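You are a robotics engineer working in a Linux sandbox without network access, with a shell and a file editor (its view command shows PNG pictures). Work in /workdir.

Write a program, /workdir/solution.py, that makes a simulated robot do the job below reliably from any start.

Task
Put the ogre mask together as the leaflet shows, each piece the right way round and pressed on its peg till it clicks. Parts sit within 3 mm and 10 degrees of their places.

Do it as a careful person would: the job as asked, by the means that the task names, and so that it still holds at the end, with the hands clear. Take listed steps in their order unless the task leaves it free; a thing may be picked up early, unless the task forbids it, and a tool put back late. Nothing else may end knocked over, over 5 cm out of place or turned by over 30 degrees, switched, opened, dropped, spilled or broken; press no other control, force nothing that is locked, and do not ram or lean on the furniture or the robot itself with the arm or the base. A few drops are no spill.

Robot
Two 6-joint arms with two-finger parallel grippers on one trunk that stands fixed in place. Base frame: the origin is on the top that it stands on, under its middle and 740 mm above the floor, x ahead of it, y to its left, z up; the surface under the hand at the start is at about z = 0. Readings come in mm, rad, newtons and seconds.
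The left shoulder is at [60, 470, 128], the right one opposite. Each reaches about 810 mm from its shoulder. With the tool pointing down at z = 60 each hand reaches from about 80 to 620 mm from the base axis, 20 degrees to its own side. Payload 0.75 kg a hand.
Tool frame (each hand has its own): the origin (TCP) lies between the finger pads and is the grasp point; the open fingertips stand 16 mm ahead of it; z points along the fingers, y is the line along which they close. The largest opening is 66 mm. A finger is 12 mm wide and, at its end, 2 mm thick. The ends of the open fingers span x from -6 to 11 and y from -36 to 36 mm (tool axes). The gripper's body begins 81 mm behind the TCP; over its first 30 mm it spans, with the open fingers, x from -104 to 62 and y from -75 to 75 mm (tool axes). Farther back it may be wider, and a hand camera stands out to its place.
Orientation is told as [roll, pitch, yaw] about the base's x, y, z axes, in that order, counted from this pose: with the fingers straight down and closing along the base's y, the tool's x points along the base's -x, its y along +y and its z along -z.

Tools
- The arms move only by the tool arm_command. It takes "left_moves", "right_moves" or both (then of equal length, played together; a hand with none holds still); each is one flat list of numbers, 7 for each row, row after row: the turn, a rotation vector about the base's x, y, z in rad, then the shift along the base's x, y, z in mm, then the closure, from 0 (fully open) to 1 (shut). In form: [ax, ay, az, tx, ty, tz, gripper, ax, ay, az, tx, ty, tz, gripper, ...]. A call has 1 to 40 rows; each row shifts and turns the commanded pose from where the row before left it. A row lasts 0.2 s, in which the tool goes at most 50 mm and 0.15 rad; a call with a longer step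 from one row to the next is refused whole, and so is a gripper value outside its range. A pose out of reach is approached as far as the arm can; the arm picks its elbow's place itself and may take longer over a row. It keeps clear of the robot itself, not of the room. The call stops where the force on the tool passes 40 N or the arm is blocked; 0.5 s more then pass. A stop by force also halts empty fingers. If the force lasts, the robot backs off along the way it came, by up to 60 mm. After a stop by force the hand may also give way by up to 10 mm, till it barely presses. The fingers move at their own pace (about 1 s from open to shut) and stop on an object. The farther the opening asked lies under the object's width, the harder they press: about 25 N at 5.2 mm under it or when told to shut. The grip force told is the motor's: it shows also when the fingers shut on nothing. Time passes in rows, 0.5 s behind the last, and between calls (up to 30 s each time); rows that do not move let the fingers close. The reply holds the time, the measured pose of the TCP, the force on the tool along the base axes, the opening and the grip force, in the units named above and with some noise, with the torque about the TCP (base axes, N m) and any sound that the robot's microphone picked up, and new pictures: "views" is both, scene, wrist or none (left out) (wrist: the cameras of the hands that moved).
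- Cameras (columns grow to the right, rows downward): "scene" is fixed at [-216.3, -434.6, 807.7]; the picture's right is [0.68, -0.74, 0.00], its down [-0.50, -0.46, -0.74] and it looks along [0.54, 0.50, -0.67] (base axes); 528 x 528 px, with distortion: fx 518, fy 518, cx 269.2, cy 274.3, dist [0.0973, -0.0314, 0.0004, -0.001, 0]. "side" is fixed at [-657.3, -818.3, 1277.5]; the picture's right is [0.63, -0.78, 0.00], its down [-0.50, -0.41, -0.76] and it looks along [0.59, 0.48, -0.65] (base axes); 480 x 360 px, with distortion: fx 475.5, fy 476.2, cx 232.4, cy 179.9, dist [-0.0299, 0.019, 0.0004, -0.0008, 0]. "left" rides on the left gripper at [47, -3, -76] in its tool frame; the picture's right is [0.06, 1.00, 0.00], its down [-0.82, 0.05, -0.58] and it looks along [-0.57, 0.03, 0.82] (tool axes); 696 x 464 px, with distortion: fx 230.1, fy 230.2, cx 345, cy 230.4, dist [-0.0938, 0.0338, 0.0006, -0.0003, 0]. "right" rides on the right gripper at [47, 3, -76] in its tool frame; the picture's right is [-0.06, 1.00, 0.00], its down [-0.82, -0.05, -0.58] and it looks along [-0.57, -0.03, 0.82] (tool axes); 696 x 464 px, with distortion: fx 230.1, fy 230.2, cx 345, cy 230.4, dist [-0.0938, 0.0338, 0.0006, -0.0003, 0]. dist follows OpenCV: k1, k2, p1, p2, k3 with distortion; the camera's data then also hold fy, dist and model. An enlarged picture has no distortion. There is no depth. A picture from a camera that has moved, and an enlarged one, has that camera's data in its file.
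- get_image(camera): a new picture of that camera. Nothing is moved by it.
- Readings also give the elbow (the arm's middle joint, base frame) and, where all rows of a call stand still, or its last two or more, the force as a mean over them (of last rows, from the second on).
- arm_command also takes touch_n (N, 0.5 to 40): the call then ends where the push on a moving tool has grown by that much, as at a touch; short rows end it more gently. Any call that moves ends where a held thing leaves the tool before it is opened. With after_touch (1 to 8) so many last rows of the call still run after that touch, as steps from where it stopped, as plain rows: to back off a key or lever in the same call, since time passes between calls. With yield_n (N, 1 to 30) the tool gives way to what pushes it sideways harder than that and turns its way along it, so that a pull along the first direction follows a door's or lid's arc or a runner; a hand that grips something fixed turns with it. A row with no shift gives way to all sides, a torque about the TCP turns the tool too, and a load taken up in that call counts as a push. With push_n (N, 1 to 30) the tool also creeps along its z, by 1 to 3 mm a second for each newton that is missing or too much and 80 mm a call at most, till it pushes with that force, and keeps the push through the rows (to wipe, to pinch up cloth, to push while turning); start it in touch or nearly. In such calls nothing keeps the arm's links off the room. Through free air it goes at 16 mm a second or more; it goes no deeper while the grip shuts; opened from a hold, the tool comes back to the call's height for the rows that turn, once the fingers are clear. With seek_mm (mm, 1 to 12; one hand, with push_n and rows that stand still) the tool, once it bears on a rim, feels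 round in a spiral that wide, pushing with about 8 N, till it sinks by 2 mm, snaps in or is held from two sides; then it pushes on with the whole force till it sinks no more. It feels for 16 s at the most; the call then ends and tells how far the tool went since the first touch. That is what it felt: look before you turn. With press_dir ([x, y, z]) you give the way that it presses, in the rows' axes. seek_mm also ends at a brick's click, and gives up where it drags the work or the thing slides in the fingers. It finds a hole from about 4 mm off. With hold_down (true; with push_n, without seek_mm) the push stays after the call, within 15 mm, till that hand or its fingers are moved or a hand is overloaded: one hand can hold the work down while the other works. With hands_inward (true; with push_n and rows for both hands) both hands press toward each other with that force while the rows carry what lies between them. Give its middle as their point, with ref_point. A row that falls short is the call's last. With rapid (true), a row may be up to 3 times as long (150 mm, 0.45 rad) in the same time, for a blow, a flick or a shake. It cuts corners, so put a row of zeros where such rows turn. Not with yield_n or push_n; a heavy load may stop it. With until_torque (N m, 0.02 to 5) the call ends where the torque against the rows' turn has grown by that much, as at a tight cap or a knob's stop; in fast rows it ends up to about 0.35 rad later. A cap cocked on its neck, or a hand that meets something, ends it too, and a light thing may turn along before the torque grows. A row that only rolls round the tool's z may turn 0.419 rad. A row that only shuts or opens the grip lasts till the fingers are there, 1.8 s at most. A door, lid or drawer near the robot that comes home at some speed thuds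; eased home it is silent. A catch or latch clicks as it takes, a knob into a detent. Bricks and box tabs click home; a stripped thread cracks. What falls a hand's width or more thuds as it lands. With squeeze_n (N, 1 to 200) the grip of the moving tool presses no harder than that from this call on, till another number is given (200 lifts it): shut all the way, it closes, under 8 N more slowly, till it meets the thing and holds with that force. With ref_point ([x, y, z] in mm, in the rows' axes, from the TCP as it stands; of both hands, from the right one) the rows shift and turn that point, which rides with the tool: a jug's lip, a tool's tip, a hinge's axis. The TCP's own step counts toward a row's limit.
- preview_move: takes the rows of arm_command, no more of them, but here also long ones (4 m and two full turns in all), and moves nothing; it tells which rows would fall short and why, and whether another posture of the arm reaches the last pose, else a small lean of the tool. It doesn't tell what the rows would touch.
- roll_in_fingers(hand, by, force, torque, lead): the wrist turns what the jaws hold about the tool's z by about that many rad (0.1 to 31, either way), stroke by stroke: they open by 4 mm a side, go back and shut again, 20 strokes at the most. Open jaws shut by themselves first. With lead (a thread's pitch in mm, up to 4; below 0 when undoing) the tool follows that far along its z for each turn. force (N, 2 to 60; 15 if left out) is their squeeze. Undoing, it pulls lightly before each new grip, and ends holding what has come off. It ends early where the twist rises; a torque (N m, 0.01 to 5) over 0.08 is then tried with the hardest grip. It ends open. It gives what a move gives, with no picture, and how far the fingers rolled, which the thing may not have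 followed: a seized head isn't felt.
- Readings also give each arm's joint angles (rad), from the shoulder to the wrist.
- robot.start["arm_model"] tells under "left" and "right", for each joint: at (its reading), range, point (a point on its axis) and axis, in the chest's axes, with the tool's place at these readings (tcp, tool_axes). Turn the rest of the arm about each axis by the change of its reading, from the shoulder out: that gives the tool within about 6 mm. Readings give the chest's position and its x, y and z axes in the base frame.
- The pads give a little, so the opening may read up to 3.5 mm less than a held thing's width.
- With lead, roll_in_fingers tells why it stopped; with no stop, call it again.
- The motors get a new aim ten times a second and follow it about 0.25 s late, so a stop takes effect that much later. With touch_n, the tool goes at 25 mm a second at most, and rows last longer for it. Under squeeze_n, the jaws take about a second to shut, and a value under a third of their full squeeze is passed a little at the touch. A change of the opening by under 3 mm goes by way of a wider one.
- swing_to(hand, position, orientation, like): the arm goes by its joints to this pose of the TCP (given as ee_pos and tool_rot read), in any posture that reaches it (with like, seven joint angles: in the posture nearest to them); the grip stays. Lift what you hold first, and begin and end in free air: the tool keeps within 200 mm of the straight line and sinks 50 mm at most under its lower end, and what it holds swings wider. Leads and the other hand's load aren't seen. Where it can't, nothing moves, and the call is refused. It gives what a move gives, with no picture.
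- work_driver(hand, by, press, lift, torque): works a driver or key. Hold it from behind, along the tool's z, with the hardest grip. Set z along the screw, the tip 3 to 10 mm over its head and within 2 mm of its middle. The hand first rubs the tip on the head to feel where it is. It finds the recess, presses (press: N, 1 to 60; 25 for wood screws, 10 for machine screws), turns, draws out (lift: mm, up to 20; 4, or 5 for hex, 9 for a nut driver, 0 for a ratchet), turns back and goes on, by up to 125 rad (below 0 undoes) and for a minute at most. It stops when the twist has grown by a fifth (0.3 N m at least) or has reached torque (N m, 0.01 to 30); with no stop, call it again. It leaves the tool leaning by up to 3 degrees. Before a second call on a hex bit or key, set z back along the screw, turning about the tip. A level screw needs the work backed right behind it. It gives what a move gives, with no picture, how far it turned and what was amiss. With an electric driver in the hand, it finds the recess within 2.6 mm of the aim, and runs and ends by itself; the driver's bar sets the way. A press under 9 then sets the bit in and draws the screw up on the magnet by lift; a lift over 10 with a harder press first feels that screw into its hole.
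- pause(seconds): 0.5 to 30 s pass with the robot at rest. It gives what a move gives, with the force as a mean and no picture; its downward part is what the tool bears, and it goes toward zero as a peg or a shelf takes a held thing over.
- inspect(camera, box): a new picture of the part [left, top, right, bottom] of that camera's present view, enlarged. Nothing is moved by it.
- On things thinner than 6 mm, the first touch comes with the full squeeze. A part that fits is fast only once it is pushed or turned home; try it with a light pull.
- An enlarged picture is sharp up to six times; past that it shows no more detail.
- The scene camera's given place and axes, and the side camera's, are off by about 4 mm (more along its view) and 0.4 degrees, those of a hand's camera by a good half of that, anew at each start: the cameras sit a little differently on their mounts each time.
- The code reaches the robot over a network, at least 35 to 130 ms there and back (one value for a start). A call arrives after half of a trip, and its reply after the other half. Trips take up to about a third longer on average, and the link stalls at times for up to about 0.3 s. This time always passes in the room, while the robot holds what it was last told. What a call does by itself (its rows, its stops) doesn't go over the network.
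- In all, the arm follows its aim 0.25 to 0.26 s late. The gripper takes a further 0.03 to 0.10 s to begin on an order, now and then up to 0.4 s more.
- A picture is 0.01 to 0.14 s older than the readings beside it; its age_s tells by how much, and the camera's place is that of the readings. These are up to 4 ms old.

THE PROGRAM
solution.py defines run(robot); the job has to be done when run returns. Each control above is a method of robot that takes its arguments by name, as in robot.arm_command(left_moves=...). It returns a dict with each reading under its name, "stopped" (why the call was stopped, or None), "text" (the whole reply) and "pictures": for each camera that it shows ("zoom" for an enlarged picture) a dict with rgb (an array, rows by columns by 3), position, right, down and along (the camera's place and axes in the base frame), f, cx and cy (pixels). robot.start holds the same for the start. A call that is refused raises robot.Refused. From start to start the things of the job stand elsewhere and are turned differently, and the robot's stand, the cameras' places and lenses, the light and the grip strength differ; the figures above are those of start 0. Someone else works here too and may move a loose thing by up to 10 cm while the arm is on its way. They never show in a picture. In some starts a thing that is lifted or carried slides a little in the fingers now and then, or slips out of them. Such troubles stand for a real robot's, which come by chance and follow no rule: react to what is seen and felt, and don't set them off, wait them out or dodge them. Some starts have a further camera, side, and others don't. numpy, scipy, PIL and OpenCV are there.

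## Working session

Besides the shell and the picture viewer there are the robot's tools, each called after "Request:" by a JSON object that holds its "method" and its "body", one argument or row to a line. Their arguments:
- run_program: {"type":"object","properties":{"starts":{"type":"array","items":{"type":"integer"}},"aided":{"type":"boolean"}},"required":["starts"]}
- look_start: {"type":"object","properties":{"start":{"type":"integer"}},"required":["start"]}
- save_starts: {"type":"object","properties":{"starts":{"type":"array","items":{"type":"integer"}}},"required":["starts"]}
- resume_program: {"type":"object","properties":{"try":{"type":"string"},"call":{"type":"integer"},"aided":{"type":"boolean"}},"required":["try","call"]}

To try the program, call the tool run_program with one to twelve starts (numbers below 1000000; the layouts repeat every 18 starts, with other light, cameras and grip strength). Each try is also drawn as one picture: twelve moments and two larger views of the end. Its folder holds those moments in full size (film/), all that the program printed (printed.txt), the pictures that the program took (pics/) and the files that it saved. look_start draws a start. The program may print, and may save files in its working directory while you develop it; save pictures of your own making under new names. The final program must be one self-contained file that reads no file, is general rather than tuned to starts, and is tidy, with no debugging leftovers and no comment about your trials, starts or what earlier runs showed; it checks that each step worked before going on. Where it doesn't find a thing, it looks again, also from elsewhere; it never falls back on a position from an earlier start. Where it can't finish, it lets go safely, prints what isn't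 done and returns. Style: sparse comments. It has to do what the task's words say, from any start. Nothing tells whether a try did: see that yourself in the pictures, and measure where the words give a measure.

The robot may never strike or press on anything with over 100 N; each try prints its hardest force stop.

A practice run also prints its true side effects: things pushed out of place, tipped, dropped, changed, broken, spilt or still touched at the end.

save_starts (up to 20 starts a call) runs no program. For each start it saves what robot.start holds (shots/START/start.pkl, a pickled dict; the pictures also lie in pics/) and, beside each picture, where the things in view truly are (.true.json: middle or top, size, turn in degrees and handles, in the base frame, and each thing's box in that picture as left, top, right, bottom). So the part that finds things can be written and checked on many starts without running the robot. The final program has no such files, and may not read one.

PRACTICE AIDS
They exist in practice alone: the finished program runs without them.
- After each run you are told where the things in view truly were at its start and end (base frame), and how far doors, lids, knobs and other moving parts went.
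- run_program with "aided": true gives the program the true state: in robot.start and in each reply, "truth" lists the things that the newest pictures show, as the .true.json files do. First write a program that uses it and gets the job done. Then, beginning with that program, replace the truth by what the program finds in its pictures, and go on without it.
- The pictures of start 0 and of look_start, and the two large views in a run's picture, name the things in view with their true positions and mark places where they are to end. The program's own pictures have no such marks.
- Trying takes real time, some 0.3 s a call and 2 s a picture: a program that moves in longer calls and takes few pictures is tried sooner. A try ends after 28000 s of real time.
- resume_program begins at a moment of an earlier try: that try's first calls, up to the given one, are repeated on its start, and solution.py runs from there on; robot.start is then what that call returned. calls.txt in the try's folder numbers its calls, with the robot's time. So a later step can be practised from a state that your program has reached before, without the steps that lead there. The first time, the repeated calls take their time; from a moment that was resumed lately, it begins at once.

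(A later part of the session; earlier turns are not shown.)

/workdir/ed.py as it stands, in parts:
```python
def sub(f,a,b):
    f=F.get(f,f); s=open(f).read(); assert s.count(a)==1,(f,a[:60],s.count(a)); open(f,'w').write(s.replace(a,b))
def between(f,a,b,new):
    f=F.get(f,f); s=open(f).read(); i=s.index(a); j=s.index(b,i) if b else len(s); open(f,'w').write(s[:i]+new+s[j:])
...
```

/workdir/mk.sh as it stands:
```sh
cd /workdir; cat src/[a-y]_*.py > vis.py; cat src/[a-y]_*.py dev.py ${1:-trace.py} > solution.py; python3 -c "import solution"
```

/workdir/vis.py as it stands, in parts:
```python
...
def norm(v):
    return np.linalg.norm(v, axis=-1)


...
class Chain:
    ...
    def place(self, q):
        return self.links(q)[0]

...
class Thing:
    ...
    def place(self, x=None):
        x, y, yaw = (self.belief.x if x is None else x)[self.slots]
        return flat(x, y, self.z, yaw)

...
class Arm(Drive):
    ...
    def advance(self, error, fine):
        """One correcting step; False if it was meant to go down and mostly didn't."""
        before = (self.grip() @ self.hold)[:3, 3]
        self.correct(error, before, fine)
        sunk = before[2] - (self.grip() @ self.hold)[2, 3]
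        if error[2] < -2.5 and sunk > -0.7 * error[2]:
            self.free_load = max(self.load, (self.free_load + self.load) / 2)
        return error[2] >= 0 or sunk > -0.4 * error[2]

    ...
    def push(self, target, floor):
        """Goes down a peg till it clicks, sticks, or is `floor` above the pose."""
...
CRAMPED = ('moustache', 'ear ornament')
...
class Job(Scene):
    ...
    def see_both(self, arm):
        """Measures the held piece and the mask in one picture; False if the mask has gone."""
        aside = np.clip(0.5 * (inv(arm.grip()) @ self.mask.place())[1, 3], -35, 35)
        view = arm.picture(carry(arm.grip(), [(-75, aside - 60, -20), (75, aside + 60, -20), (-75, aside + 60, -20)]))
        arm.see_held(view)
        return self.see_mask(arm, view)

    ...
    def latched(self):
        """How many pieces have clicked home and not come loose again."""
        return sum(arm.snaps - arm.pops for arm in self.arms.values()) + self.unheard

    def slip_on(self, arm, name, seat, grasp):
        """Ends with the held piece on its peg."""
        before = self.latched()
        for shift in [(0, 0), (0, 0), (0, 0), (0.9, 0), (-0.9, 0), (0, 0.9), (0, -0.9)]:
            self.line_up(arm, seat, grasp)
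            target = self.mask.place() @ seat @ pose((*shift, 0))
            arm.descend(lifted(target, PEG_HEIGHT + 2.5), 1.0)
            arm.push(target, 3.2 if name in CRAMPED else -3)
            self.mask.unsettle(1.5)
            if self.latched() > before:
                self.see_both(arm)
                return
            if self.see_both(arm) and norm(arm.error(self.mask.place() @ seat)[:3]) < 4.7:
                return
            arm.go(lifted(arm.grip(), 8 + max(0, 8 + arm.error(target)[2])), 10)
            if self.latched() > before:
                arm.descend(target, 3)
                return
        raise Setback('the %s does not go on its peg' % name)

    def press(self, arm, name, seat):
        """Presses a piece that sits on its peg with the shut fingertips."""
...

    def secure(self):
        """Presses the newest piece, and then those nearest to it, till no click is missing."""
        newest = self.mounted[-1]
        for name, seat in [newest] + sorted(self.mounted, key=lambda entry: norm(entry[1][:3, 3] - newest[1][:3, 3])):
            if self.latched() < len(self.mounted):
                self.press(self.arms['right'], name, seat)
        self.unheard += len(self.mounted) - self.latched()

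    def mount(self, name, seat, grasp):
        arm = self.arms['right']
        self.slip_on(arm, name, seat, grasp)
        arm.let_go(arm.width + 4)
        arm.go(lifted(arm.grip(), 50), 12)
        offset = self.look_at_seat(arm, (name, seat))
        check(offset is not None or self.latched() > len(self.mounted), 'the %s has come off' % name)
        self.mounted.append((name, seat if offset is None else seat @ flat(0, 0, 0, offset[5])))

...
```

```bash
cd /workdir; cat src/a_head.py src/b_models.py src/c_parts.py
```

```text
"""Puts the ogre mask together in the leaflet's order.

The arm's readings are off by some millimetres and degrees, so every grasp and every
fit is steered by the hand cameras: drawn models of the mask and of each piece are
fitted to the pictures. Lengths are in mm; poses are 4 x 4 matrices.
"""
import cv2
import numpy as np
from scipy.linalg import block_diag
from scipy.spatial import cKDTree
from scipy.spatial.transform import Rotation


class Setback(Exception):
    """A step didn't work out and has to be begun again."""


def check(condition, trouble):
    if not condition:
        raise Setback(trouble)


def pose(shift=(0, 0, 0), turn=(0, 0, 0)):
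    m = np.eye(4)
    m[:3, :3] = cv2.Rodrigues(np.array(turn, float))[0]
    m[:3, 3] = shift
    return m


def flat(x, y, z, yaw=0.0):
    return pose((x, y, z), (0, 0, yaw))


def lifted(m, height):
    return pose((0, 0, height)) @ m


def inv(m):
    return np.linalg.inv(m)


def carry(m, points):
    return np.asarray(points, float) @ m[:3, :3].T + m[:3, 3]


def turn_of(m):
    return Rotation.from_matrix(m[:3, :3]).as_rotvec()


def twist(m):
    return np.r_[m[:3, 3], turn_of(m)]


def gap(a, b):
    """The shift and turn, about the fixed axes, that lead from one pose to another."""
    return np.r_[b[:3, 3] - a[:3, 3], turn_of(b @ inv(a))]


def yaw_of(m):
    return np.arctan2(m[1, 0] - m[0, 1], m[0, 0] + m[1, 1])


def lean_of(m):
    """What is left of a pose's turn without its yaw."""
    return turn_of(m @ flat(0, 0, 0, -yaw_of(m)))


def wrap(angle):
    return (angle + np.pi) % (2 * np.pi) - np.pi


def norm(v):
    return np.linalg.norm(v, axis=-1)


def unit(v):
    return v / np.maximum(norm(v), 1e-9)[..., None]


# ---------------------------------------------------------------- models

WOOD, PALE, RED, BLACK = (160, 135, 90), (205, 175, 120), (190, 55, 45), (50, 44, 40)
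GOLD, WHITE, GREEN, BLUE = (205, 150, 45), (225, 215, 190), (55, 100, 48), (42, 68, 130)
ORANGE, PINK, BROWN = (225, 90, 48), (235, 135, 140), (70, 46, 34)


def path(*numbers):
    return np.array(numbers, float).reshape(-1, 2)


def whole(half):
    """The closed outline of which this is the right half, from the top down."""
    return np.vstack([half, half[-2:0:-1] * (-1, 1)])


def oval(x, y, a, b=None, n=32):
    t = (np.arange(n) + 0.5) * 2 * np.pi / n
    return np.c_[x + a * np.sin(t), y + (b or a) * np.cos(t)]


def oblong(x, y, a, b):
    return path(a, b, a, -b, -a, -b, -a, b) + (x, y)


def spiral(x, y, start, outer, inner, sweep):
    t = np.linspace(0, 1, 60)
    angle, radius = np.radians(start + sweep * t), outer + (inner - outer) * t
    return np.c_[x + radius * np.cos(angle), y + radius * np.sin(angle)]


def leaf(x0, y0, x1, y1, width):
    along = np.array([x1 - x0, y1 - y0])
    half = whole(path(0, 1, 0.8, 0.63, 1, 0.44, 1, 0.34, 0.77, 0.2, 0, 0))
    return (x0, y0) + half[:, 1:] * along + half[:, :1] * width * unit(along[::-1] * (1, -1))


def resample(line, step, closed):
    """Points at even steps along a line, with their left-hand normals."""
    line = np.vstack([line, line[:1]]) if closed else line
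    run = np.r_[0, np.cumsum(norm(np.diff(line, axis=0)))]
    count = max(2, int(round(run[-1] / step)))
    at = lambda s: np.c_[np.interp(s, run, line[:, 0]), np.interp(s, run, line[:, 1])]
    s = (np.arange(count) + 0.5) * run[-1] / count
    return at(s), unit(at(s + 0.2) - at(s - 0.2))[:, ::-1] * (-1, 1)


def lookup(image, uv):
    """Bilinear values of an image at points (..., 2); 0 outside it."""
    grid = uv.reshape(-1, uv.shape[-2], 2).astype(np.float32)
    values = cv2.remap(image, grid, None, cv2.INTER_LINEAR)
    return values.reshape(uv.shape[:-1] + image.shape[2:])


def fill(image, uv, colour, line=cv2.LINE_8):
    cv2.fillPoly(image, [np.round(np.clip(uv, -1e5, 1e5) * 16).astype(np.int32)], colour, line, 4)


class Model:
    """An upright body with a rounded, painted top. Marks are (colour, line, width),
    filled where the width is 0, and are painted on both sides of the y axis. It looks
    the same after a turn by `period`, which is 0 for a round one."""
    SCALE = 8

    def __init__(self, colour, outline, wall, top, rounding, marks=(), ridge=None, period=2 * np.pi):
        self.colour, self.outline, self.marks, self.period = colour, outline, marks, period
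        self.wall, self.top, self.rounding, self.ridge = wall, top, rounding, ridge
        self.radius = norm(outline).max()
        self.rim, self.outward = resample(outline, 1.2, True)
        self.span = int(self.radius) + 10
        size = 2 * self.span * self.SCALE + 1
        inside = np.zeros((size, size), np.uint8)
        fill(inside, self.texel(outline), 1)
        self.depth = np.maximum(cv2.distanceTransform(inside, cv2.DIST_L2, 5) - 1, 0) / self.SCALE
        texture = np.full((size, size, 3), colour, np.uint8)
        edges = []
        for paint, line, width in marks:
            for side in (1, -1) if abs(line[:, 0].min() + line[:, 0].max()) > 0.1 else (1,):
                uv = self.texel(line * (side, 1))
                if width:
                    cv2.polylines(texture, [np.round(uv * 16).astype(np.int32)], False, paint,
                                  max(1, round(width * self.SCALE) - 1), cv2.LINE_AA, 4)
                else:
                    fill(texture, uv, paint)
                edges.append(np.hstack(resample(line * (side, 1), 1.5, not width)))
        self.edges = np.vstack(edges) if edges else np.zeros((0, 4))
        self.texture = texture
        self.blurred = {}

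    def texel(self, xy):
        return (xy + self.span) * self.SCALE

    def height(self, xy):
        slope = 1 if self.ridge is None else np.interp(xy[..., 1], *self.ridge.T)
        inset = np.minimum(lookup(self.depth, self.texel(xy)) / self.rounding, 1)
        return slope * (self.wall + (self.top - self.wall) * np.sqrt(1 - (1 - inset) ** 2))

    def surface(self, xy):
        return np.concatenate([xy, self.height(xy)[..., None]], -1)

    def paint(self, xy, blur):
        if blur not in self.blurred:
            self.blurred[blur] = cv2.GaussianBlur(self.texture, (0, 0), blur * self.SCALE)
        return lookup(self.blurred[blur], self.texel(xy)).astype(np.float32)

    def corners(self):
        low, high = self.outline.min(0), self.outline.max(0)
        return np.array([(x, y, z) for x in (low[0], high[0]) for y in (low[1], high[1]) for z in (0, self.top)])

    def rings(self):
        """The body as level rings of points, from its foot up."""
        insets = self.rounding * np.array([0, 0.03, 0.08, 0.15, 0.25, 0.4, 0.6, 0.85])
        xy = self.rim - insets[:, None, None] * self.outward
        stray = lookup(self.depth, self.texel(xy)) < 0.4 * insets[:, None] - 0.1
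        upper = self.surface(np.where(stray[..., None], self.rim, xy))
        return np.concatenate([[np.c_[self.rim, np.zeros(len(self.rim))]], upper])


class Mask(Model):
    """The blank. Its origin is the foot of the nose's peg; y runs to the forehead."""

    def __init__(self, outline, ear, skin, marks):
        grounds = [(RED, ear, 0), (BLACK, outline, 0)]
        super().__init__(WOOD, outline, 0, 0, 1, grounds + [(RED, skin, 0)] + marks)
        rounded = lookup(self.depth, self.texel(self.edges[None, :, :2]))[0] < 5
        on_ear = (abs(self.edges[:, 0]) > 78) & (abs(self.edges[:, 0]) < 103) & (abs(self.edges[:, 1] - 8) < 8)
        self.edges = self.edges[~rounded | on_ear]

    def height(self, xy):
        return np.where(abs(xy[..., 0]) > 76, EAR_LEVEL, 0.0)


FACE_Z, EAR_LEVEL, PEG_HEIGHT = 30.0, -15.6, 8.0
FLAT_PEGS = [(0, 0, 0), (0, 87.9, 0), (0, -38, 0), (0, -72.1, 0), (36, 57, 0), (89.8, 8, EAR_LEVEL)]
EYE_PEG = (34.1, 26, 0)

MASK = Mask(
    whole(path(0, 109, 40, 106, 55, 101, 67, 88, 74, 50, 75, 10, 72, -30, 62, -65, 46, -89, 24, -104, 0, -107)),
    path(89, 50, 103, 44, 109, 28, 109, -8, 103, -25, 89, -31, 75, -25, 71, 10, 75, 44),
    whole(path(0, 72.2, 30.4, 71.8, 46.5, 67.9, 58, 59.9, 65.9, 46.6, 68.4, 29, 75.4, 19.1, 72.4, -29.2, 62.9, -38.1,
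               56.7, -54.6, 48.2, -68.4, 36.1, -81.3, 22.7, -88.6, 0, -90.5)),
    [(PALE, oblong(x, y, 11.2, 6.15), 0) for x, y, _ in FLAT_PEGS]
    + [(PALE, oval(*EYE_PEG[:2], 10), 0), (GOLD, oval(0, 62.05, 3.6), 0),
       (BLACK, spiral(46, -8.15, 114, 12.47, 1.53, 601), 0.9),
       (BLACK, path(7.9, 51.9, 4.5, 45.6, 3.2, 41.4, 2.1, 36.1), 0.9),
       (BLACK, path(22.6, 7.7, 27.9, 6, 33.5, 5.3, 39.7, 6.5, 52, 11.9), 0.9)]
    + [(PALE, spiral(x, y, a, 4.55, 0.5, 610), 0.7) for x, y, a in [
        (59.9, 67.85, -156), (66.9, 49.9, -123), (56.85, -62.7, 17), (46.8, -76.9, 170), (36, -87.9, -101),
        (21.9, -96, 180), (7.95, -97.9, 101)]])


def painted_leaf(colour, x0, y0, x1, y1, width, rim):
    tip = unit(np.array([x1 - x0, y1 - y0])) * rim
    return [(BLACK, leaf(x0, y0, x1, y1, width), 0),
            (colour, leaf(*(x0, y0) + 1.5 * tip, *(x1, y1) - 2.6 * tip, width - rim), 0)]


# Each piece has its origin at the mouth of its socket and lies as on the mask.
PIECES = {
    'nose': Model(
        ORANGE, whole(path(0, 28.4, 5.7, 28.3, 7.1, 27.6, 8.5, 25.9, 9.7, 22.6, 10.4, 18.2, 10.7, 13.2, 11.5, 8.1,
                           12.9, 3.6, 14.7, 0.8, 17.6, -1.5, 19.9, -4.2, 21.3, -8, 21.5, -11.4, 20.7, -14.9,
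                           18.3, -18.5, 14.5, -21.1, 9.5, -22.9, 4.4, -23.6, 0, -23.7)),
        21.4, 30, 8,
        [(BLACK, spiral(12, -12, 57, 6, 0.7, 612), 0.9),
         (BLACK, path(-6, 13, 0, 15, 6, 13), 0.65), (BLACK, path(-6, 8, 0, 10, 6, 8), 0.65)],
        ridge=path(-12, 1, 0, 0.92, 12, 0.785, 29, 0.6)),
    'eye': Model(WHITE, oval(0, 0, 15.05, n=48), 7.2, 19, 15,
                 [(GOLD, oval(0, 0, 7.55), 0), (BLACK, oval(0, 0, 4.95), 0)], period=0),
    'diadem': Model(
        GOLD, whole(path(0, 31.9, 7.2, 25.3, 15.1, 18.7, 19.7, 15.9, 24.3, 14.8, 27.5, 15.1, 31.5, 15.6, 34.4, 14.9,
                         37.1, 12.8, 40.7, 9.7, 44.6, 8, 49.2, 7.8, 52.2, 6.3, 54.8, 2.3, 56.4, -2.9, 57, -8.2,
                         56.1, -11.6, 54.1, -12.7, 0, -13)),
        12.4, 15, 5,
        painted_leaf(RED, 0, 12.2, 0, 25.9, 3.5, 0.45) + painted_leaf(RED, 15.9, -5, 19.2, 11.4, 4.1, 0.5)
        + painted_leaf(GREEN, 26.9, -4.9, 31.7, 9.4, 3.7, 0.45) + painted_leaf(RED, 37.9, -4.7, 43.9, 7.1, 3.2, 0.45)
        + [(BLACK, path(-53, -7, 53, -7), 0.5)] + [(WHITE, oval(x, -9.7, 1.6, n=12), 0) for x in range(0, 51, 5)]),
    'eyebrow': Model(
        BLACK, whole(path(0, 9.5, 6, 9.2, 12.9, 7.8, 18.5, 5.3, 22.5, 1.6, 24.8, -2.5, 25.5, -6.2, 24.8, -8.7,
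                          22.2, -9.5, 17.2, -8.5, 9.7, -6.7, 4.7, -6.1, 0, -6)),
        11.7, 15, 4.6,
        [(WHITE, path(3 + 3 * i, 4.85 - 0.6 * i, 1.2 + 3 * i, -3.9 - 0.37 * i), 0.45) for i in range(7)]),
    'mouth': Model(
        PINK, whole(path(0, 11.7, 15.3, 11.3, 22, 11.8, 27, 13.1, 30.7, 14.5, 32.7, 14.6, 34.8, 13.3, 36.4, 10.3,
                         36.9, 7, 36.3, 2.4, 34, -2.9, 30, -7.6, 24.7, -11.5, 18.7, -13.7, 12.7, -14.6, 0, -14.8)),
        12.1, 14.8, 5,
        [(BLACK, whole(path(0, 3.7, 4, 5.9, 13.2, 6.5, 24.7, 6.5, 31, 13.6, 28.8, -0.85, 25.9, -6.5, 21.3, -7.5,
                            19.8, -5.9, 15.9, -7.3, 4, -7.7, 0, -5.8)), 0),
         (WHITE, path(30, 11.6, 27.9, -0.65, 25.4, -5.7, 21.6, -6.7, 20.7, -4.8, 21.9, -0.65, 25.2, 5.8), 0)]
        + [(WHITE, whole(path(0, 5.1, 1.5, 5.1, 2.8, 2.3, 2.8, -2.3, 1.5, -5.1, 0, -5.1)) + (x, -0.15), 0)
           for x in (3.1, 9.35, 15.6)]),
    'moustache': Model(
        BROWN, whole(path(0, 7.9, 5, 8.15, 13.7, 8.85, 21, 8.4, 28.3, 6.8, 34.3, 5.4, 38.3, 5, 42.3, 5.5, 46, 7.5,
                          49.3, 10.8, 51.3, 12.3, 52.8, 11.6, 54, 7.8, 53.6, 3.8, 51.2, -0.7, 46.4, -6, 40.3, -9.7,
                          33, -11.6, 23, -12.25, 15.7, -11.75, 9, -10.25, 4.3, -9.4, 0, -9.25)),
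        12, 15.2, 6.5,
        [(GOLD, path(*line, 50, 7.8), 0.6) for line in [
            (2, 6.9, 15.7, 5.3, 25.7, 3.2, 31, 2.1, 35.5, 1.75, 40, 2.3, 43, 3.4, 46, 5.1),
            (2, 2.85, 16.3, 1.4, 26.3, 0, 33, -0.6, 37.5, -0.2, 41, 1, 44, 2.9),
            (2, -1.15, 16.3, -2.6, 26.3, -3.3, 32.3, -3.3, 36, -2.5, 39.5, -1, 43, 1.3),
            (2, -5.15, 12, -6.3, 19, -6.7, 26.3, -6.55, 33, -5.7, 38, -3.7, 42, -0.8, 46, 3.2)]]),
    'ear ornament': Model(
        GREEN, whole(path(0, 35.8, 4.8, 29, 8.7, 22.3, 11.2, 16, 12.3, 9.7, 12.7, 0, 12.3, -9.7, 11.2, -16,
                          8.7, -22.3, 4.8, -29, 0, -35.8)),
        16.5, 20, 6,
        painted_leaf(GOLD, 0, 7.55, 0, 31.8, 5.6, 0.6) + painted_leaf(GOLD, 0, -7.55, 0, -31.8, 5.6, 0.6)
        + [(BLACK, oval(0, 0, 7.15), 0), (GOLD, oval(0, 0, 6.6), 0), (RED, oval(0, 0, 3.5), 0)], period=np.pi),
    'jewel': Model(BLUE, oval(0, 0, 9.95, n=48), 6.7, 16, 10, period=0),
}
```

```bash
cd /workdir; cat src/d_vision.py
```

```text
# ---------------------------------------------------------------- vision

class View:
    """One picture; `read` is its camera's pose by the arm's readings."""

    def __init__(self, picture):
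        self.rgb = np.asarray(picture['rgb'], np.float32)
        self.f, self.fy = picture['f'], picture.get('fy', picture['f'])
        self.centre = np.array([picture['cx'], picture['cy']])
        self.dist = picture.get('dist', np.zeros(5))
        axes = np.array([picture['right'], picture['down'], picture['along']]).T
        self.read = pose(picture['position'], Rotation.from_matrix(axes).as_rotvec())
        self.size = np.array(self.rgb.shape[1::-1])
        self.blurs = {}

    def blurred(self, pixels):
        level = round(3 * np.log2(max(pixels, 0.4)))
        if level not in self.blurs:
            self.blurs[level] = cv2.GaussianBlur(self.rgb, (0, 0), 2 ** (level / 3))
        return self.blurs[level]

    def pixel(self, points):
        """Where points given in the camera's frame show."""
        xy = np.clip(points[..., :2] / np.maximum(points[..., 2:], 1e-3), -3, 3)
        x, y = xy[..., 0], xy[..., 1]
        r2 = x * x + y * y
        k1, k2, p1, p2 = self.dist[:4]
        gain = 1 + k1 * r2 + k2 * r2 * r2
        u = x * gain + 2 * p1 * x * y + p2 * (r2 + 2 * x * x)
        v = y * gain + p1 * (r2 + 2 * y * y) + 2 * p2 * x * y
        return np.stack([u * self.f, v * self.fy], -1) + self.centre

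    def shows(self, uv, margin=1):
        return ((uv >= margin) & (uv <= self.size - 1 - margin)).all(-1)

    def blank(self):
        return np.zeros(self.rgb.shape[:2], np.uint8)

    def cover(self, image, points):
        """Marks the convex hull of points given in the camera's frame."""
        points = points[points[:, 2] > 5]
        if len(points) > 2:
            fill(image, cv2.convexHull(self.pixel(points).astype(np.float32))[:, 0], 255)

    def cover_piece(self, image, model, place):
        rings = self.pixel(carry(place, model.rings()))
        for ring in [rings[0] + (rings[1] - rings[0]) * t for t in np.linspace(0, 1, 8)] + list(rings[2:]):
            fill(image, ring, 255)

    def rectify(self, plane, xs, ys):
        """The picture on a grid of a plane whose pose in the camera's frame is given."""
        x, y = np.meshgrid(xs, ys)
        uv = self.pixel(carry(plane, np.dstack([x, y, 0 * x])))
        return lookup(self.rgb, uv), uv


def silhouette(model, view, place):
    """The points of a body that bound its image, and the ways outward from them."""
    rings = model.rings()
    eye = inv(place)[:3, 3]
    tangent = np.c_[model.outward[:, ::-1] * (-1, 1), np.zeros(len(model.rim))]
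    outward = unit(np.cross(tangent, eye - rings[1]))
    points = rings[np.argmax((rings * outward).sum(-1), 0), np.arange(len(model.rim))]
    body = view.blank()
    view.cover_piece(body, model, place)
    free = lookup(body, view.pixel(carry(place, points + 1.0 * outward))[None])[0] < 128
    return points[free], outward[free]


def scan(view, place, lines, hidden, step):
    """The picture's colours along lines of the model, and which lines are in full view."""
    seen = carry(place, lines)
    uv = view.pixel(seen)
    core = uv[:, lines.shape[1] // 2 - 4:lines.shape[1] // 2 + 5]
    clear = view.shows(core).all(1) & (lookup(hidden, core).max(1) == 0)
    blur = 0.6 * step * view.f / max(np.median(seen[..., 2]), 20)
    return lookup(view.blurred(blur), np.clip(uv, 0, view.size - 1)), clear


def peak(score, curve, quality):
    """Where along each line the score is best, refined on `curve`, and the quality there."""
    reach = score.shape[1] // 2
    best = (score * (1 - 0.3 * np.linspace(-1, 1, 2 * reach + 1) ** 2)).argmax(1)
    rows, inner = np.arange(len(score)), np.clip(best, 1, 2 * reach - 1)
    a, b, c = (curve[rows, inner + i] for i in (-1, 0, 1))
    shift = inner - reach + np.clip(0.5 * (a - c) / np.minimum(a - 2 * b + c, -1e-6), -1, 1)
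    return shift, np.where(best == inner, np.clip(quality[rows, best], 0, 1), 0)


def find_marks(model, view, place, hidden, step, reach):
    """Looks for the painted edges along their normals. Gives the model's points, their
    normals, how far along these they were seen, and how well they matched."""
    offsets = np.arange(-5 - reach, 6 + reach)[:, None] * step
    xy = model.edges[:, None, :2] + offsets[reach:-reach] * model.edges[:, None, 2:]
    wanted = model.paint(xy, 0.8 * step)
    wanted -= wanted.mean(1, keepdims=True)
    contrast = norm(wanted.reshape(len(wanted), -1))
    core = model.surface(xy)
    normals = (core[:, 7] - core[:, 3]) / (4 * step)
    normals[:, 2] = np.clip(normals[:, 2], -1, 1)
    values, clear = scan(view, place, core[:, 5, None] + offsets * normals[:, None], hidden, step)
    windows = np.lib.stride_tricks.sliding_window_view(values, 11, 1)
    windows = windows - windows.mean(-1, keepdims=True)
    product = np.einsum('nscw,nwc->ns', windows, wanted) / (contrast[:, None] + 1)
    match = product / np.sqrt((windows ** 2).sum((-1, -2)) + 150)
    shift, quality = peak(product * abs(match), product, (match - 0.45) / 0.3)
    return np.c_[core[:, 5], normals, shift * step, quality][clear & (contrast > 25)]


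def find_outline(model, view, place, hidden, step, reach):
    """The same for the silhouette, where the body's colour gives way to what is behind it."""
    points, outward = silhouette(model, view, place)
    offsets = np.arange(-3 - reach, 4 + reach)[:, None] * step
    values, clear = scan(view, place, points[:, None] + offsets * outward[:, None], hidden, step)
    hue, own = tone(values, 0.8), tone(model.colour, 0.8)
    inner = hue[clear, :reach + 2].reshape(-1, 3)
    inner = inner[norm(inner - own) < 0.32]
    behind = hue[:, -3:].mean(1, keepdims=True) - (np.median(inner, 0) if len(inner) > 10 else own)
    windows = np.lib.stride_tricks.sliding_window_view((hue * unit(behind)).sum(-1), 7, 1)
    rise = windows @ (-0.25, -0.35, -0.4, 0, 0.4, 0.35, 0.25)
    shift, quality = peak(rise, rise, (rise / (norm(behind) + 0.1) - 0.15) / 0.2)
    return np.c_[points, outward, shift * step, quality][clear]


def find_fingers(width, view, place, hidden, step, reach):
    """The same for the edges of the open fingers, which are darker than the table."""
    points, outward = [], []
    for side in (1, -1):
        corners = np.array([(-7.5, 10.4, 15), (-4.9, 2, 0), (-4.9, 0, 0), (4.9, 0, 0), (7.5, 0, 15)])
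        corners = (corners + (0, width / 2, 0)) * (1, side, 1)
        for a, b in zip(corners, corners[1:]):
            along = a + (b - a) * np.linspace(0.15, 0.85, int(norm(b - a)))[:, None]
            points.append(along)
            outward.append(unit(np.cross(b - a, inv(place)[:3, 3] - along)) * side)
    points, outward = np.vstack(points), np.vstack(outward)
    offsets = np.arange(-2 - reach, 3 + reach)[:, None] * step
    values, clear = scan(view, place, points[:, None] + offsets * outward[:, None], hidden, step)
    windows = np.lib.stride_tricks.sliding_window_view(values[..., 0], 5, 1)
    rise = windows @ (-1, -1, 0, 1, 1)
    clean = rise / (windows.sum(-1) + 20)
    shift, quality = peak(rise * abs(clean), rise, (clean - 0.1) / 0.1)
    return np.c_[points, outward, shift * step, quality][clear]


def find_edges(model, view, group, seat, hidden, step, reach):
    """Edge points in the group's frame, the planes through the camera in which they
    were seen, and their quality. A number for a model means the fingers, opened so far."""
    place = group @ seat
    if isinstance(model, Model):
        ways = [find_marks] * bool(model.marks) + [find_outline] * (model is not MASK)
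    else:
        ways = [find_fingers]
    found = np.vstack([way(model, view, place, hidden, step, reach) for way in ways])
    points, normals = found[:, :3], found[:, 3:6]
    seen = carry(place, points + found[:, 6:7] * normals)
    up = (0, 0, 1) if isinstance(model, Model) else inv(place)[:3, 3] - points
    planes = unit(np.cross(seen, np.cross(normals, up) @ place[:3, :3].T))
    return np.c_[carry(seat, points), planes, found[:, 7]]


class Fit:
    """A model's pose in the camera's frame (`place`), the share of its visible edges
    that agree with it, and how firmly the picture fixes it (`firmness`, 6 x 6)."""

    def __init__(self, place, share=0.0, count=0, firmness=None):
        self.place, self.share, self.count = place, share, count
        self.firmness = np.zeros((6, 6)) if firmness is None else firmness


def fit_bodies(bodies, view, guess, slack, steps):
    """Refines the pose of a rigid group of (model, its pose in the group, hidden pixels).
    `slack` is how far the guess may be off along and about the group's axes."""
    stiffness = np.diag(1 / np.array(slack, float) ** 2)
    place = guess
    for step, reach in steps:
        found = np.vstack([find_edges(model, view, place, seat, hidden, step, reach) for model, seat, hidden in bodies])
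        if len(found) < 8:
            return Fit(guess)
        points, planes, quality = found[:, :3], found[:, 3:6], found[:, 6]
        for tolerance in np.array([4, 3, 2, 1.5, 1, 1]) * step:
            across = planes @ place[:3, :3]
            error = (carry(place, points) * planes).sum(1)
            slope = np.hstack([across, np.cross(points, across)])
            weight = quality / (1 + (error / tolerance) ** 2) ** 2 / (3 * step) ** 2
            firmness = slope.T @ (slope * weight[:, None])
            pull = slope.T @ (weight * error) + stiffness @ twist(inv(guess) @ place)
            change = -np.linalg.solve(firmness + stiffness, pull)
            place = place @ pose(change[:3], change[3:])
    agree = quality * (abs(error) < 1.5 * step)
    return Fit(place, agree.mean(), agree.sum(), firmness)


def fit_model(model, view, guess, hidden, slack, steps):
    return fit_bodies([(model, np.eye(4), hidden)], view, guess, slack, steps)


class Plan:
    """A picture laid flat on a level plane, in colours scaled to those of the models.
    `eye` is the camera's pose; `box` is (x0, x1, y0, y1); `cell` is the grid's step."""

    def __init__(self, view, eye, hidden, box, z, cell):
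        self.eye, self.z, self.cell = eye, z, cell
        self.corner = np.array([box[0], box[2]], float)
        xs, ys = np.arange(box[0], box[1], cell / 2), np.arange(box[2], box[3], cell / 2)
        rgb, uv = view.rectify(inv(eye) @ flat(-cell / 4, -cell / 4, z), xs, ys)
        size = len(xs) // 2, len(ys) // 2
        shrink = lambda image: cv2.resize(image[:2 * size[1], :2 * size[0]], size, interpolation=cv2.INTER_AREA)
        self.known = shrink((view.shows(uv) & (lookup(hidden, uv) == 0)).astype(np.float32)) > 0.99
        rgb = shrink(rgb) + 1
        ratio = np.log(rgb / wood_colour(view, hidden))
        light = ratio.mean(-1)
        wood = (self.known & (norm(ratio - light[..., None]) < 0.13) & (abs(light) < 0.7)).astype(np.float32)
        spread = lambda image: cv2.GaussianBlur(image, (0, 0), 20 / cell)
        local = np.exp(spread(ratio * wood[..., None]) / (spread(wood) + 0.01)[..., None])
        self.rgb = (np.exp(ratio) / local * WOOD).astype(np.float32)
        self.excess = np.where(self.known[..., None], tone(self.rgb) - tone(WOOD), 0).astype(np.float32)

    def picture_of(self, model, at, yaw):
        """How a model standing at `at` would differ from the bare table, and its outskirts."""
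        n = int((model.radius + 12) / self.cell)
        grid = np.dstack(np.meshgrid(*[np.arange(-n, n + 1.0) * self.cell] * 2))
        lean = (at - self.eye[:2, 3]) / (self.eye[2, 3] - self.z)
        back = flat(0, 0, 0, yaw)[:2, :2]
        image = np.zeros(grid.shape[:2] + (3,), np.float32) + tone(WOOD)
        if model is MASK:
            return tone(MASK.paint(grid @ back, 1.0) + 0.0) - tone(WOOD), norm(grid) < model.radius + 5
        body = np.zeros(grid.shape[:2], bool)
        for z in np.linspace(0, (model.wall + model.top) / 2, 5):
            xy = (grid - lean * (z - self.z)) @ back
            inside = lookup(model.depth, model.texel(xy)) > 0
            image[inside] = tone(0.7 * np.array(model.colour))
            body |= inside
        image[inside] = tone(model.paint(xy, 0.5 * self.cell))[inside]
        outskirts = cv2.distanceTransform(np.uint8(~body), cv2.DIST_L2, 3) * self.cell < 6
        return cv2.GaussianBlur(image, (0, 0), 0.6) - tone(WOOD), outskirts

    def match(self, model, at, reach, yaws):
        """The best (score, x, y, yaw) near `at`; the score is the share of the picture explained."""
        n = int((model.radius + 12) / self.cell)
        k = int(reach / self.cell)
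        centre = np.round((at - self.corner) / self.cell)
        patch = cv2.warpAffine(self.excess, np.c_[np.eye(2), n + k - centre], (2 * (n + k) + 1,) * 2)
        power = (patch ** 2).sum(-1)

        def trial(yaw):
            image, outskirts = self.picture_of(model, at, yaw)
            image = np.float32(image * outskirts[..., None])
            shared = cv2.matchTemplate(patch, image, cv2.TM_CCORR)
            own = (image ** 2).sum()
            there = cv2.matchTemplate(power, np.float32(outskirts), cv2.TM_CCORR)
            gain = np.clip(shared / own, 0.6, 1.3)
            _, score, _, spot = cv2.minMaxLoc((2 * gain * shared - gain ** 2 * own) / np.maximum(there, 0.3 * own))
            return (score, *(self.corner + (centre + spot - k) * self.cell), yaw)

        best = max(map(trial, yaws))
        if len(yaws) > 1:
            best = max(best, *(trial(best[3] + (yaws[1] - yaws[0]) * part) for part in (-0.35, 0.35)))
        return best

    def blobs(self):
        """The (middle, reach, colours) of each small thing that stands out from the table."""
        stands_out = cv2.GaussianBlur(norm(self.excess), (0, 0), 2.5 / self.cell) > 0.15
        count, labels, stats, middles = cv2.connectedComponentsWithStats(np.uint8(stands_out))
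        return [(self.corner + middles[i] * self.cell, stats[i, 2:4].max() * self.cell / 2, self.excess[labels == i])
                for i in range(1, count) if 200 < stats[i, 4] * self.cell ** 2 < 11000]

    def identify(self, middle, reach, colours):
        """The (score, x, y, yaw, name) of the pieces that a blob may be, the best first."""
        def likeness(name):
            own = tone(PIECES[name].colour) - tone(WOOD)
            return np.exp(-((colours - own) ** 2).sum(-1) / (0.5 * own @ own)).sum()

        found = []
        for name in {'eye', *sorted(PIECES, key=likeness)[-2:]}:
            model = PIECES[name]
            for turn in np.arange(0, model.period - 0.1, np.pi) if model.period else [0]:
                yaws = turn + np.arange(12 if model.period else 1) * np.pi / 12
                found.append((*self.match(model, middle, max(14, reach - 10), yaws), name))
        return sorted(found, reverse=True)


def tone(rgb, discount=0.6):
    """Colour on a scale in which shade counts for less than hue."""
    value = np.log(np.asarray(rgb, np.float32) + 50 * (1.1 - discount))
    return value - discount * value.mean(-1, keepdims=True)


def wood_colour(view, hidden):
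    """The table's colour: the commonest tan in the picture."""
    rgb = view.rgb[::4, ::4][hidden[::4, ::4] == 0] + 1
    warmth, tint = np.log(rgb[:, 0] / rgb[:, 2]), np.log(rgb[:, 1] ** 2 / rgb[:, 0] / rgb[:, 2])
    tan = rgb[(warmth > 0.2) & (warmth < 1) & (tint > 0.07) & (tint < 0.5) & (rgb[:, 1] > 55)]
    return np.median(tan, 0) if len(tan) > 50 else np.array(WOOD, float)


def finger_cover(view, grip, width):
    """The pixels that the fingers may hide; `grip` is the grip's pose in the camera's frame."""
    hidden = view.blank()
    for side in (1, -1):
        for section in ([(-5.4, 5.4, 0, 2.3), (-14, 14, 50, 33)], [(-12, 30, 42, 90), (-12, 30, 72, 90)]):
            corners = [(x, side * (width / 2 + y), z) for x0, x1, z, thick in section
                       for x in (x0, x1) for y in (-0.3, thick)]
            view.cover(hidden, carry(grip, corners))
    return hidden




def peg_cover(view, mask):
    """The pixels behind the pegs; `mask` is the mask's pose in the camera's frame."""
    hidden = view.blank()
    for peg, foot in [(peg, oblong(0, 0, 7.1, 3.5)) for peg in FLAT_PEGS] + [(EYE_PEG, oval(0, 0, 5.2, n=12))]:
        solid = np.vstack([np.c_[foot * size, np.full(len(foot), z)] for size, z in ((1, 0), (0.8, PEG_HEIGHT))])
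        for side in (1, -1):
            view.cover(hidden, carry(mask, (solid + peg) * (side, 1, 1)))
    return hidden


def widen(image, pixels):
    return cv2.dilate(image, np.ones((2 * pixels + 1,) * 2, np.uint8))
```

```bash
cd /workdir; cat dev.py trace.py ed.py stats.py show.py; ls runs | tail -30; nproc; free -g; df -h /workdir
```

```text
import pickle, time
class Logged:
    def __init__(s, robot):
        s.r = robot; s.start = robot.start; s.Refused = robot.Refused; s.log = []; s.tag = ''; s.keep('start', {}, robot.start)
    def keep(s, name, kw, r):
        d = {k: v for k, v in r.items() if k != 'pictures'}
        d['pictures'] = {c: {**{a: b for a, b in p.items() if a != 'rgb'}, 'jpg': cv2.imencode('.jpg', p['rgb'], [1, 95, cv2.IMWRITE_JPEG_SAMPLING_FACTOR, cv2.IMWRITE_JPEG_SAMPLING_FACTOR_444])[1]} for c, p in r.get('pictures', {}).items()}
        d['tag'] = s.tag; d['call'] = name; d['kw'] = kw; s.log.append(d); return r
    def __getattr__(s, name):
        return lambda **kw: s.keep(name, kw, getattr(s.r, name)(**kw))
    def save(s): pickle.dump(s.log, open('log.pkl', 'wb'))
np.set_printoptions(precision=2, suppress=True, linewidth=200)
NM = {'carved nose': 'nose', 'round eye': 'eye', 'gilt diadem': 'diadem', 'fanged mouth': 'mouth', 'brow jewel': 'jewel', 'ogre mask': 'mask'}
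import traceback
OUT=[]; DEPTH=[0]; ROB=[None]; N=[0]; LASTFIT=[None]
def fmt(x):
    if isinstance(x,np.ndarray) and x.shape==(4,4): return f'<{x[0,3]:.1f} {x[1,3]:.1f} {x[2,3]:.1f} | '+' '.join(f'{v:.1f}' for v in np.degrees(np.r_[lean_of(x)[:2],yaw_of(x)]))+'>'
    if isinstance(x,Arm): return x.side[0].upper()
    if isinstance(x,Thing): return x.name+fmt(x.place())
    if isinstance(x,Fit): return f'fit({x.share:.2f},{x.count:.0f})'
    if isinstance(x,(View,Job,cKDTree)) or callable(x): return ''
    if isinstance(x,(float,np.floating)): return f'{x:.2f}'
    if isinstance(x,np.ndarray): return str(x.round(2))
    if isinstance(x,(tuple,list)): return '('+' '.join(fmt(v) for v in x[:4])+')'
    return str(x)
def note(s): OUT.append(f'{len(ROB[0].log):4d} '+' '*DEPTH[0]+s)
def traced(cls,name,after=None,enter=False):
    f=getattr(cls,name)
    def g(*a,**k):
        head=name+' '+' '.join(s for s in map(fmt,a) if s); n=len(ROB[0].log)
        if enter: note('> '+head); DEPTH[0]+=1
        try: r=f(*a,**k)
        except Setback as e:
            if enter: DEPTH[0]-=1
            note(f'!! {name}: {e}'); raise
        if enter: DEPTH[0]-=1
        if not enter or after: note(('< '+name if enter else head)+f' -> {fmt(r)} [{len(ROB[0].log)-n}] '+(after(*a) if after else ''))
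        return r
    setattr(cls,name,g)
def overlay(view,model,place,im,col):
    if not isinstance(model,Model): return
    P=[model.surface(model.edges[None,:,:2])[0]] if len(model.edges) else []
    if model is not MASK: P.append(silhouette(model,view,place)[0])
    for u in view.pixel(carry(place,np.vstack(P))):
        if view.shows(u): cv2.circle(im,tuple(np.round(u*16).astype(int)),12,col,-1,cv2.LINE_AA,4)
_fit=fit_bodies
def fit_bodies(bodies,view,guess,slack,steps):
    f=_fit(bodies,view,guess,slack,steps); LASTFIT[0]=f
    ROB[0].log[view.index].setdefault('fits',[]).append(([(next((n for n,m in PIECES.items() if m is b[0]),'mask' if b[0] is MASK else None),b[1]) for b in bodies],guess,f.place,f.share,f.count))
    return f
_init=View.__init__
def init(s,p): _init(s,p); s.index=len(ROB[0].log)-1
View.__init__=init
lf=lambda *a: fmt(LASTFIT[0])
for n in ('fetch','mount','bring_near','pick','put_down','recover','press','calibrate','find_mask','look_round'): traced(Job,n,enter=True)
traced(Job,'search_mask',lambda s,*a: lf()+fmt(s.mask)); traced(Job,'see_mask',lambda s,*a: lf()+fmt(s.mask))
traced(Job,'see_piece',lambda s,a,p,r: lf()+fmt(p)); traced(Job,'spot_pieces',lambda s,*a:' '.join(f'{p.name[:4]}({p.place()[0,3]:.0f},{p.place()[1,3]:.0f})' for p in s.loose))
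traced(Job,'offset',lambda s,a,v,e: lf()+fmt(inv(s.mask.place()@e[1])@a.eye()@LASTFIT[0].place))
traced(Arm,'push',lambda a,t,f: f'snaps {a.snaps} free {a.free_load:.1f} '+fmt(inv(t)@a.grip()@a.hold))
traced(Job,'see_both',lambda s,a: a.held+' rel '+fmt(inv(s.mask.place()@pose(STEPS[len(s.mounted)][1]))@a.grip()@a.hold))
traced(Arm,'see_held',lambda a,*v: lf()+f' w {a.width} grasp '+fmt(inv(a.hold))); traced(Arm,'find_fingers',lambda a: lf()+str(a.knows_fingers))
traced(Arm,'descend',lambda a,t,*r: fmt(inv(t)@a.grip()@a.hold))
_note=Drive.note
def dn(s,r):
    _note(s,r)
    if r.get('stopped') or r.get('heard') or 'out of reach' in r.get('text',''): note(f'** {s.side} {r.get("stopped")} heard={r.get("heard")} '+' '.join(l for l in r['text'].split('\n') if 'out of reach' in l)[:200])
Drive.note=dn
_persist=Job.persist
def persist(s,*a): JOB[0]=s; return _persist(s,*a)
Job.persist=persist; JOB=[None]
_run=run
def run(robot):
    ROB[0]=robot=Logged(robot); t0=time.process_time()
    try: _run(robot)
    except Exception: note(traceback.format_exc()); print(traceback.format_exc()[-600:])
    finally:
        robot.save(); open('trace.txt','w').write('\n'.join(OUT)+'\n')
        bad=[l.split('!!')[1].strip() for i,l in enumerate(OUT) if '!!' in l and '!!' not in OUT[i-1]]
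        print(f'cpu {time.process_time()-t0:.0f}', 'mounted', len(JOB[0].mounted), 'setbacks', len(bad), [b[:70] for b in bad[:4]])
def sub(f,a,b):
    f=F.get(f,f); s=open(f).read(); assert s.count(a)==1,(f,a[:60],s.count(a)); open(f,'w').write(s.replace(a,b))
def between(f,a,b,new):
    f=F.get(f,f); s=open(f).read(); i=s.index(a); j=s.index(b,i) if b else len(s); open(f,'w').write(s[:i]+new+s[j:])
import glob
F={p[4].upper():p for p in glob.glob('src/*.py')}
import sys,re,numpy as np,collections,glob
np.set_printoptions(precision=1,suppress=True,linewidth=150)
runs=sorted(r for p in sys.argv[1:] for r in glob.glob(f'runs/{p}*'))
S=collections.defaultdict(list); J=collections.defaultdict(list); P=collections.Counter(); OFF=collections.defaultdict(list); pops=[]; PR=collections.Counter()
num=lambda s: np.array(re.findall(r'-?\d+\.\d+',s),float)
for run in runs:
    T=open(run+'/trace.txt').read().split('\n'); name=None; pressing=False
    for i,l in enumerate(T):
        if '> mount' in l: name=l.split('> mount ')[1].split(' <')[0]; pressing=False; P[name]+=1
        if '> press' in l: pressing=True; PR[name]+=1
        if 'pop' in l or ('**' in l and 'None heard=snap' not in l): pops.append((run[5:],name,l.strip()[:90]))
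        if ' push R' in l and not pressing:
            snap='snap' in T[i-1] and '**' in T[i-1]; nxt=[t for t in T[i+1:i+5] if 'see_both' in t]
            if nxt and ' rel ' in nxt[0]:
                r=num(nxt[0].split(' rel ')[1]); (S if snap or np.linalg.norm(r[:3])<4.7 else J)[name].append(r)
        if ' offset R' in l and 'None' not in l: OFF[name].append(num(l.split(')<')[-1]))
for n in P:
    a=np.array(S[n]); j=np.array(J[n]).reshape(-1,6)
    print(f'{n:13s} mounts {P[n]} on {len(a)} jams {len(j)} press {PR[n]} rel',a.mean(0),'sd',a.std(0),'off',np.mean(OFF[n],0)[:3] if OFF[n] else '',len(OFF[n]),'jam z',np.sort(j[:,2])[:6])
for p in pops: print(p)
from dbg import *
import sys
run=sys.argv[1]; L=load(run); I=[]
for a in sys.argv[3:]:
    i=int(a)
    while not L[i]['pictures']: i-=1
    d=L[i]; v=View(list(d['pictures'].values())[0]); im=np.clip(v.rgb,0,255).astype(np.uint8).copy()
    last={}
    for f in d.get('fits',[]):
        k=f[0][0][0]
        if k not in last or f[3]>last[k][3] or k=='mask': last[k]=f
    for k,(bodies,guess,place,share,count) in last.items():
        for n,seat in bodies:
            if n: overlay(v,PIECES.get(n,MASK),place@seat,im,(0,255,255) if k=='mask' else (255,255,0))
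    cv2.putText(im,f'{i} '+' '.join(f'{k}:{f[3]:.2f}' for k,f in last.items()),(5,20),0,.6,(255,255,255),2)
    I.append(im)
sheet(I,int(sys.argv[2]))
007_start3
008_start0
008_start13
008_start2
008_start7
009_start0
010_start0
011_start10
012_start10
013_start10
014_start1
015_start1
015_start4
016_start1
016_start4
017_start1
018_start1
019_start0
019_start2
019_start3
019_start4
020_start0
021_start10
021_start11
021_start12
021_start5
021_start6
021_start7
021_start8
021_start9
2
               total        used        free      shared  buff/cache   available
Mem:               3           0           3           0           0           3
Swap:              0           0           0
Filesystem      Size  Used Avail Use% Mounted on
/dev/vda        252G  2.1G   80G   3% /
```

```bash
cd /workdir; python3 stats.py 021; cat slides.py; grep -n -A22 "> mount moustache" runs/021_start10/trace.txt | cut -c1-170
```

```text
nose          mounts 9 on 8 jams 13 press 0 rel [ 0.  -0.1  0.5  0.6  0.4  0.1] sd [0.2 0.2 0.4 0.7 0.3 0.2] off [-0.1 -0.4  0.3] 8 jam z [7.8 7.9 7.9 8.  8.  8. ]
eye           mounts 16 on 16 jams 0 press 0 rel [ 0.1 -0.1  0.9  0.4  0.2  0.1] sd [0.1 0.1 0.4 1.1 1.5 0.3] off [-0. -0.  1.] 16 jam z []
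diadem        mounts 8 on 8 jams 1 press 0 rel [ 0.1  0.3 -0.1  0.5 -0.3 -0. ] sd [0.1 0.1 0.2 0.5 0.2 0.2] off [0.2 0.2 0.6] 8 jam z [8.1]
eyebrow       mounts 16 on 16 jams 3 press 0 rel [-0.   0.2 -0.6  0.8  1.1 -0.2] sd [0.9 0.2 0.5 0.8 0.7 0.3] off [ 0.   0.1 -0.3] 16 jam z [6.5 6.6 7.9]
mouth         mounts 8 on 8 jams 2 press 0 rel [0.  0.2 0.4 0.4 0.1 0.1] sd [0.1 0.1 0.2 0.7 0.4 0.1] off [0.  0.2 0.6] 8 jam z [8.4 8.5]
moustache     mounts 7 on 6 jams 4 press 10 rel [0.1 0.1 2.3 1.3 1.4 0.2] sd [0.4 0.2 0.3 0.9 0.7 0.3] off [-0.   0.   1.3] 6 jam z [ 5.2  9.3  9.6 10.1]
ear ornament  mounts 12 on 12 jams 0 press 12 rel [-0.   0.   2.3  1.2  1.7 -0.1] sd [0.4 0.3 0.7 0.6 0.5 0.2] off [-0.1  0.2  0.5] 12 jam z []
jewel         mounts 6 on 6 jams 0 press 0 rel [-0.3  0.3 -0.1  1.1  1.3  0.3] sd [0.1 0.1 0.2 0.9 0.4 0.4] off [-0.2  0.2  0.6] 6 jam z []
('021_start12', 'moustache', '551  ** right None heard=pop')
('021_start9', 'moustache', '535  ** right None heard=pop')
import sys,re,numpy as np
for run in sys.argv[1:]:
    prev=None
    for l in open(f'runs/{run}/trace.txt'):
        if '> pick' in l: prev=None; name=l.split('> pick')[1].split('<')[0]
        if ' push' in l: prev=None
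        if 'see_held' in l and 'grasp' in l:
            g=np.array(re.findall(r'-?\d+\.\d+',l.split('grasp')[1]),float)
            if prev is not None and (abs(g[:3]-prev[:3]).max()>2 or abs(g[3:5]-prev[3:5]).max()>3): print(run,l.split()[0],name,prev,g,re.findall(r'fit\(.*?\)',l))
            prev=g
241: 487 > mount moustache <0.0 -38.0 0.0 | 0.0 0.0 0.0> <-28.0 -2.2 7.0 | 0.0 0.0 -176.6>
242- 490  see_held R -> None [0] fit(0.88,297) w 19.7 grasp <-27.7 -2.3 5.9 | -0.2 0.3 -177.6>
243- 490  see_mask R -> True [0] fit(0.90,1501)mask<283.1 -83.7 30.0 | 0.0 0.0 -98.5>
244- 490  see_both R -> True [1] moustache rel <0.3 -2.9 47.0 | 0.1 -0.7 0.2>
245- 493  descend R <245.5 -78.0 43.0 | 0.0 0.0 -98.5> 1.20 1.50 -> 0.89 [2] <-0.2 0.5 0.9 | -0.0 0.1 0.1>
246- 494  see_held R -> None [0] fit(0.88,294) w 19.7 grasp <-27.9 -2.4 5.6 | -0.2 -0.3 -177.6>
247- 494  see_mask R -> True [0] fit(0.83,904)mask<283.0 -83.7 30.0 | 0.0 0.0 -98.5>
248- 494  see_both R -> True [1] moustache rel <1.5 0.1 13.7 | 0.1 0.6 0.1>
249- 497  descend R <245.4 -78.0 40.5 | 0.0 0.0 -98.5> 1.00 -> -0.21 [3] <0.4 -0.1 -0.2 | -0.2 0.8 0.1>
250- 505  push R <245.4 -78.0 30.0 | 0.0 0.0 -98.5> 3.20 -> None [8] snaps 7 free 3.0 <-1.6 0.4 2.1 | 0.4 2.4 0.3>
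251- 506  see_held R -> None [0] fit(0.79,262) w 19.7 grasp <-28.0 -2.3 6.3 | -0.6 8.4 -176.8>
252- 506  see_mask R -> True [0] fit(0.80,580)mask<282.9 -84.0 30.0 | 0.0 0.0 -98.4>
253- 506  see_both R -> True [1] moustache rel <0.3 -0.4 5.2 | 0.8 -6.4 -0.6>
254- 507  descend R <245.3 -78.5 43.0 | 0.0 0.0 -98.4> 1.20 1.50 -> 0.86 [0] <0.8 -0.6 0.9 | 0.6 -6.5 -0.6>
255- 508  see_held R -> None [0] fit(0.83,275) w 19.7 grasp <-27.9 -2.3 6.2 | -0.7 8.1 -176.9>
256- 508  see_mask R -> True [0] fit(0.82,787)mask<282.8 -84.3 30.0 | 0.0 0.0 -98.2>
257- 508  see_both R -> True [1] moustache rel <1.6 -1.0 13.6 | 0.8 -6.3 -0.6>
258- 511  descend R <245.2 -78.8 40.5 | 0.0 0.0 -98.2> 1.00 -> 0.78 [3] <0.3 0.3 0.8 | 0.5 0.2 0.3>
259- 519  push R <245.2 -78.8 30.0 | 0.0 0.0 -98.2> 3.20 -> None [8] snaps 7 free 3.0 <-0.5 0.2 2.2 | 0.5 1.8 -0.1>
260- 520  see_held R -> None [0] fit(0.78,258) w 19.7 grasp <-27.8 -2.4 6.4 | -0.7 8.5 -176.9>
261- 520  see_mask R -> True [0] fit(0.78,515)mask<282.5 -84.5 30.0 | 0.0 0.0 -98.1>
262- 520  see_both R -> True [1] moustache rel <0.5 -0.2 2.1 | 0.7 1.3 -0.3>
263- 523  see_mask R -> True [0] fit(0.82,829)mask<282.8 -84.6 30.0 | 0.0 0.0 -98.1>
```

```bash
cd /workdir; cp -r src v/src_021b; cat > /tmp/p1.py <<'EOF'
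from ed import *
sub('H',"arm.push(target, 3.2 if name in CRAMPED else -3)","arm.push(target, 4.6 if name in CRAMPED else -3)")
sub('H',"""            if self.see_both(arm) and norm(arm.error(self.mask.place() @ seat)[:3]) < 4.7:
                return
""","""            if self.see_both(arm):
                error = arm.error(self.mask.place() @ seat)
                if norm(error[:2]) < 2 and -error[2] < 5.8:
                    return
""")
between('H',"    def secure(self):","    def mount(self",'''    def secure(self):
        """Presses till no click is missing. A neighbour that has come loose goes first."""
        newest, *near = sorted(self.mounted, key=lambda entry: norm(entry[1][:3, 3] - self.mounted[-1][1][:3, 3]))[:4]
        for spare, entries in ((1, near), (0, [newest, newest] + near)):
            for name, seat in entries:
                if self.latched() + spare < len(self.mounted):
                    self.press(self.arms['right'], name, seat)
        self.unheard += len(self.mounted) - self.latched()

''')
sub('G',"self.free_load = max(self.load, (self.free_load + self.load) / 2)","self.free_load = max(self.load, (self.free_load + self.load) / 2, 1.0)")
EOF
python3 /tmp/p1.py 2>&1 || PYTHONPATH=. python3 /tmp/p1.py; bash mk.sh
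```

```text
(no output)
```

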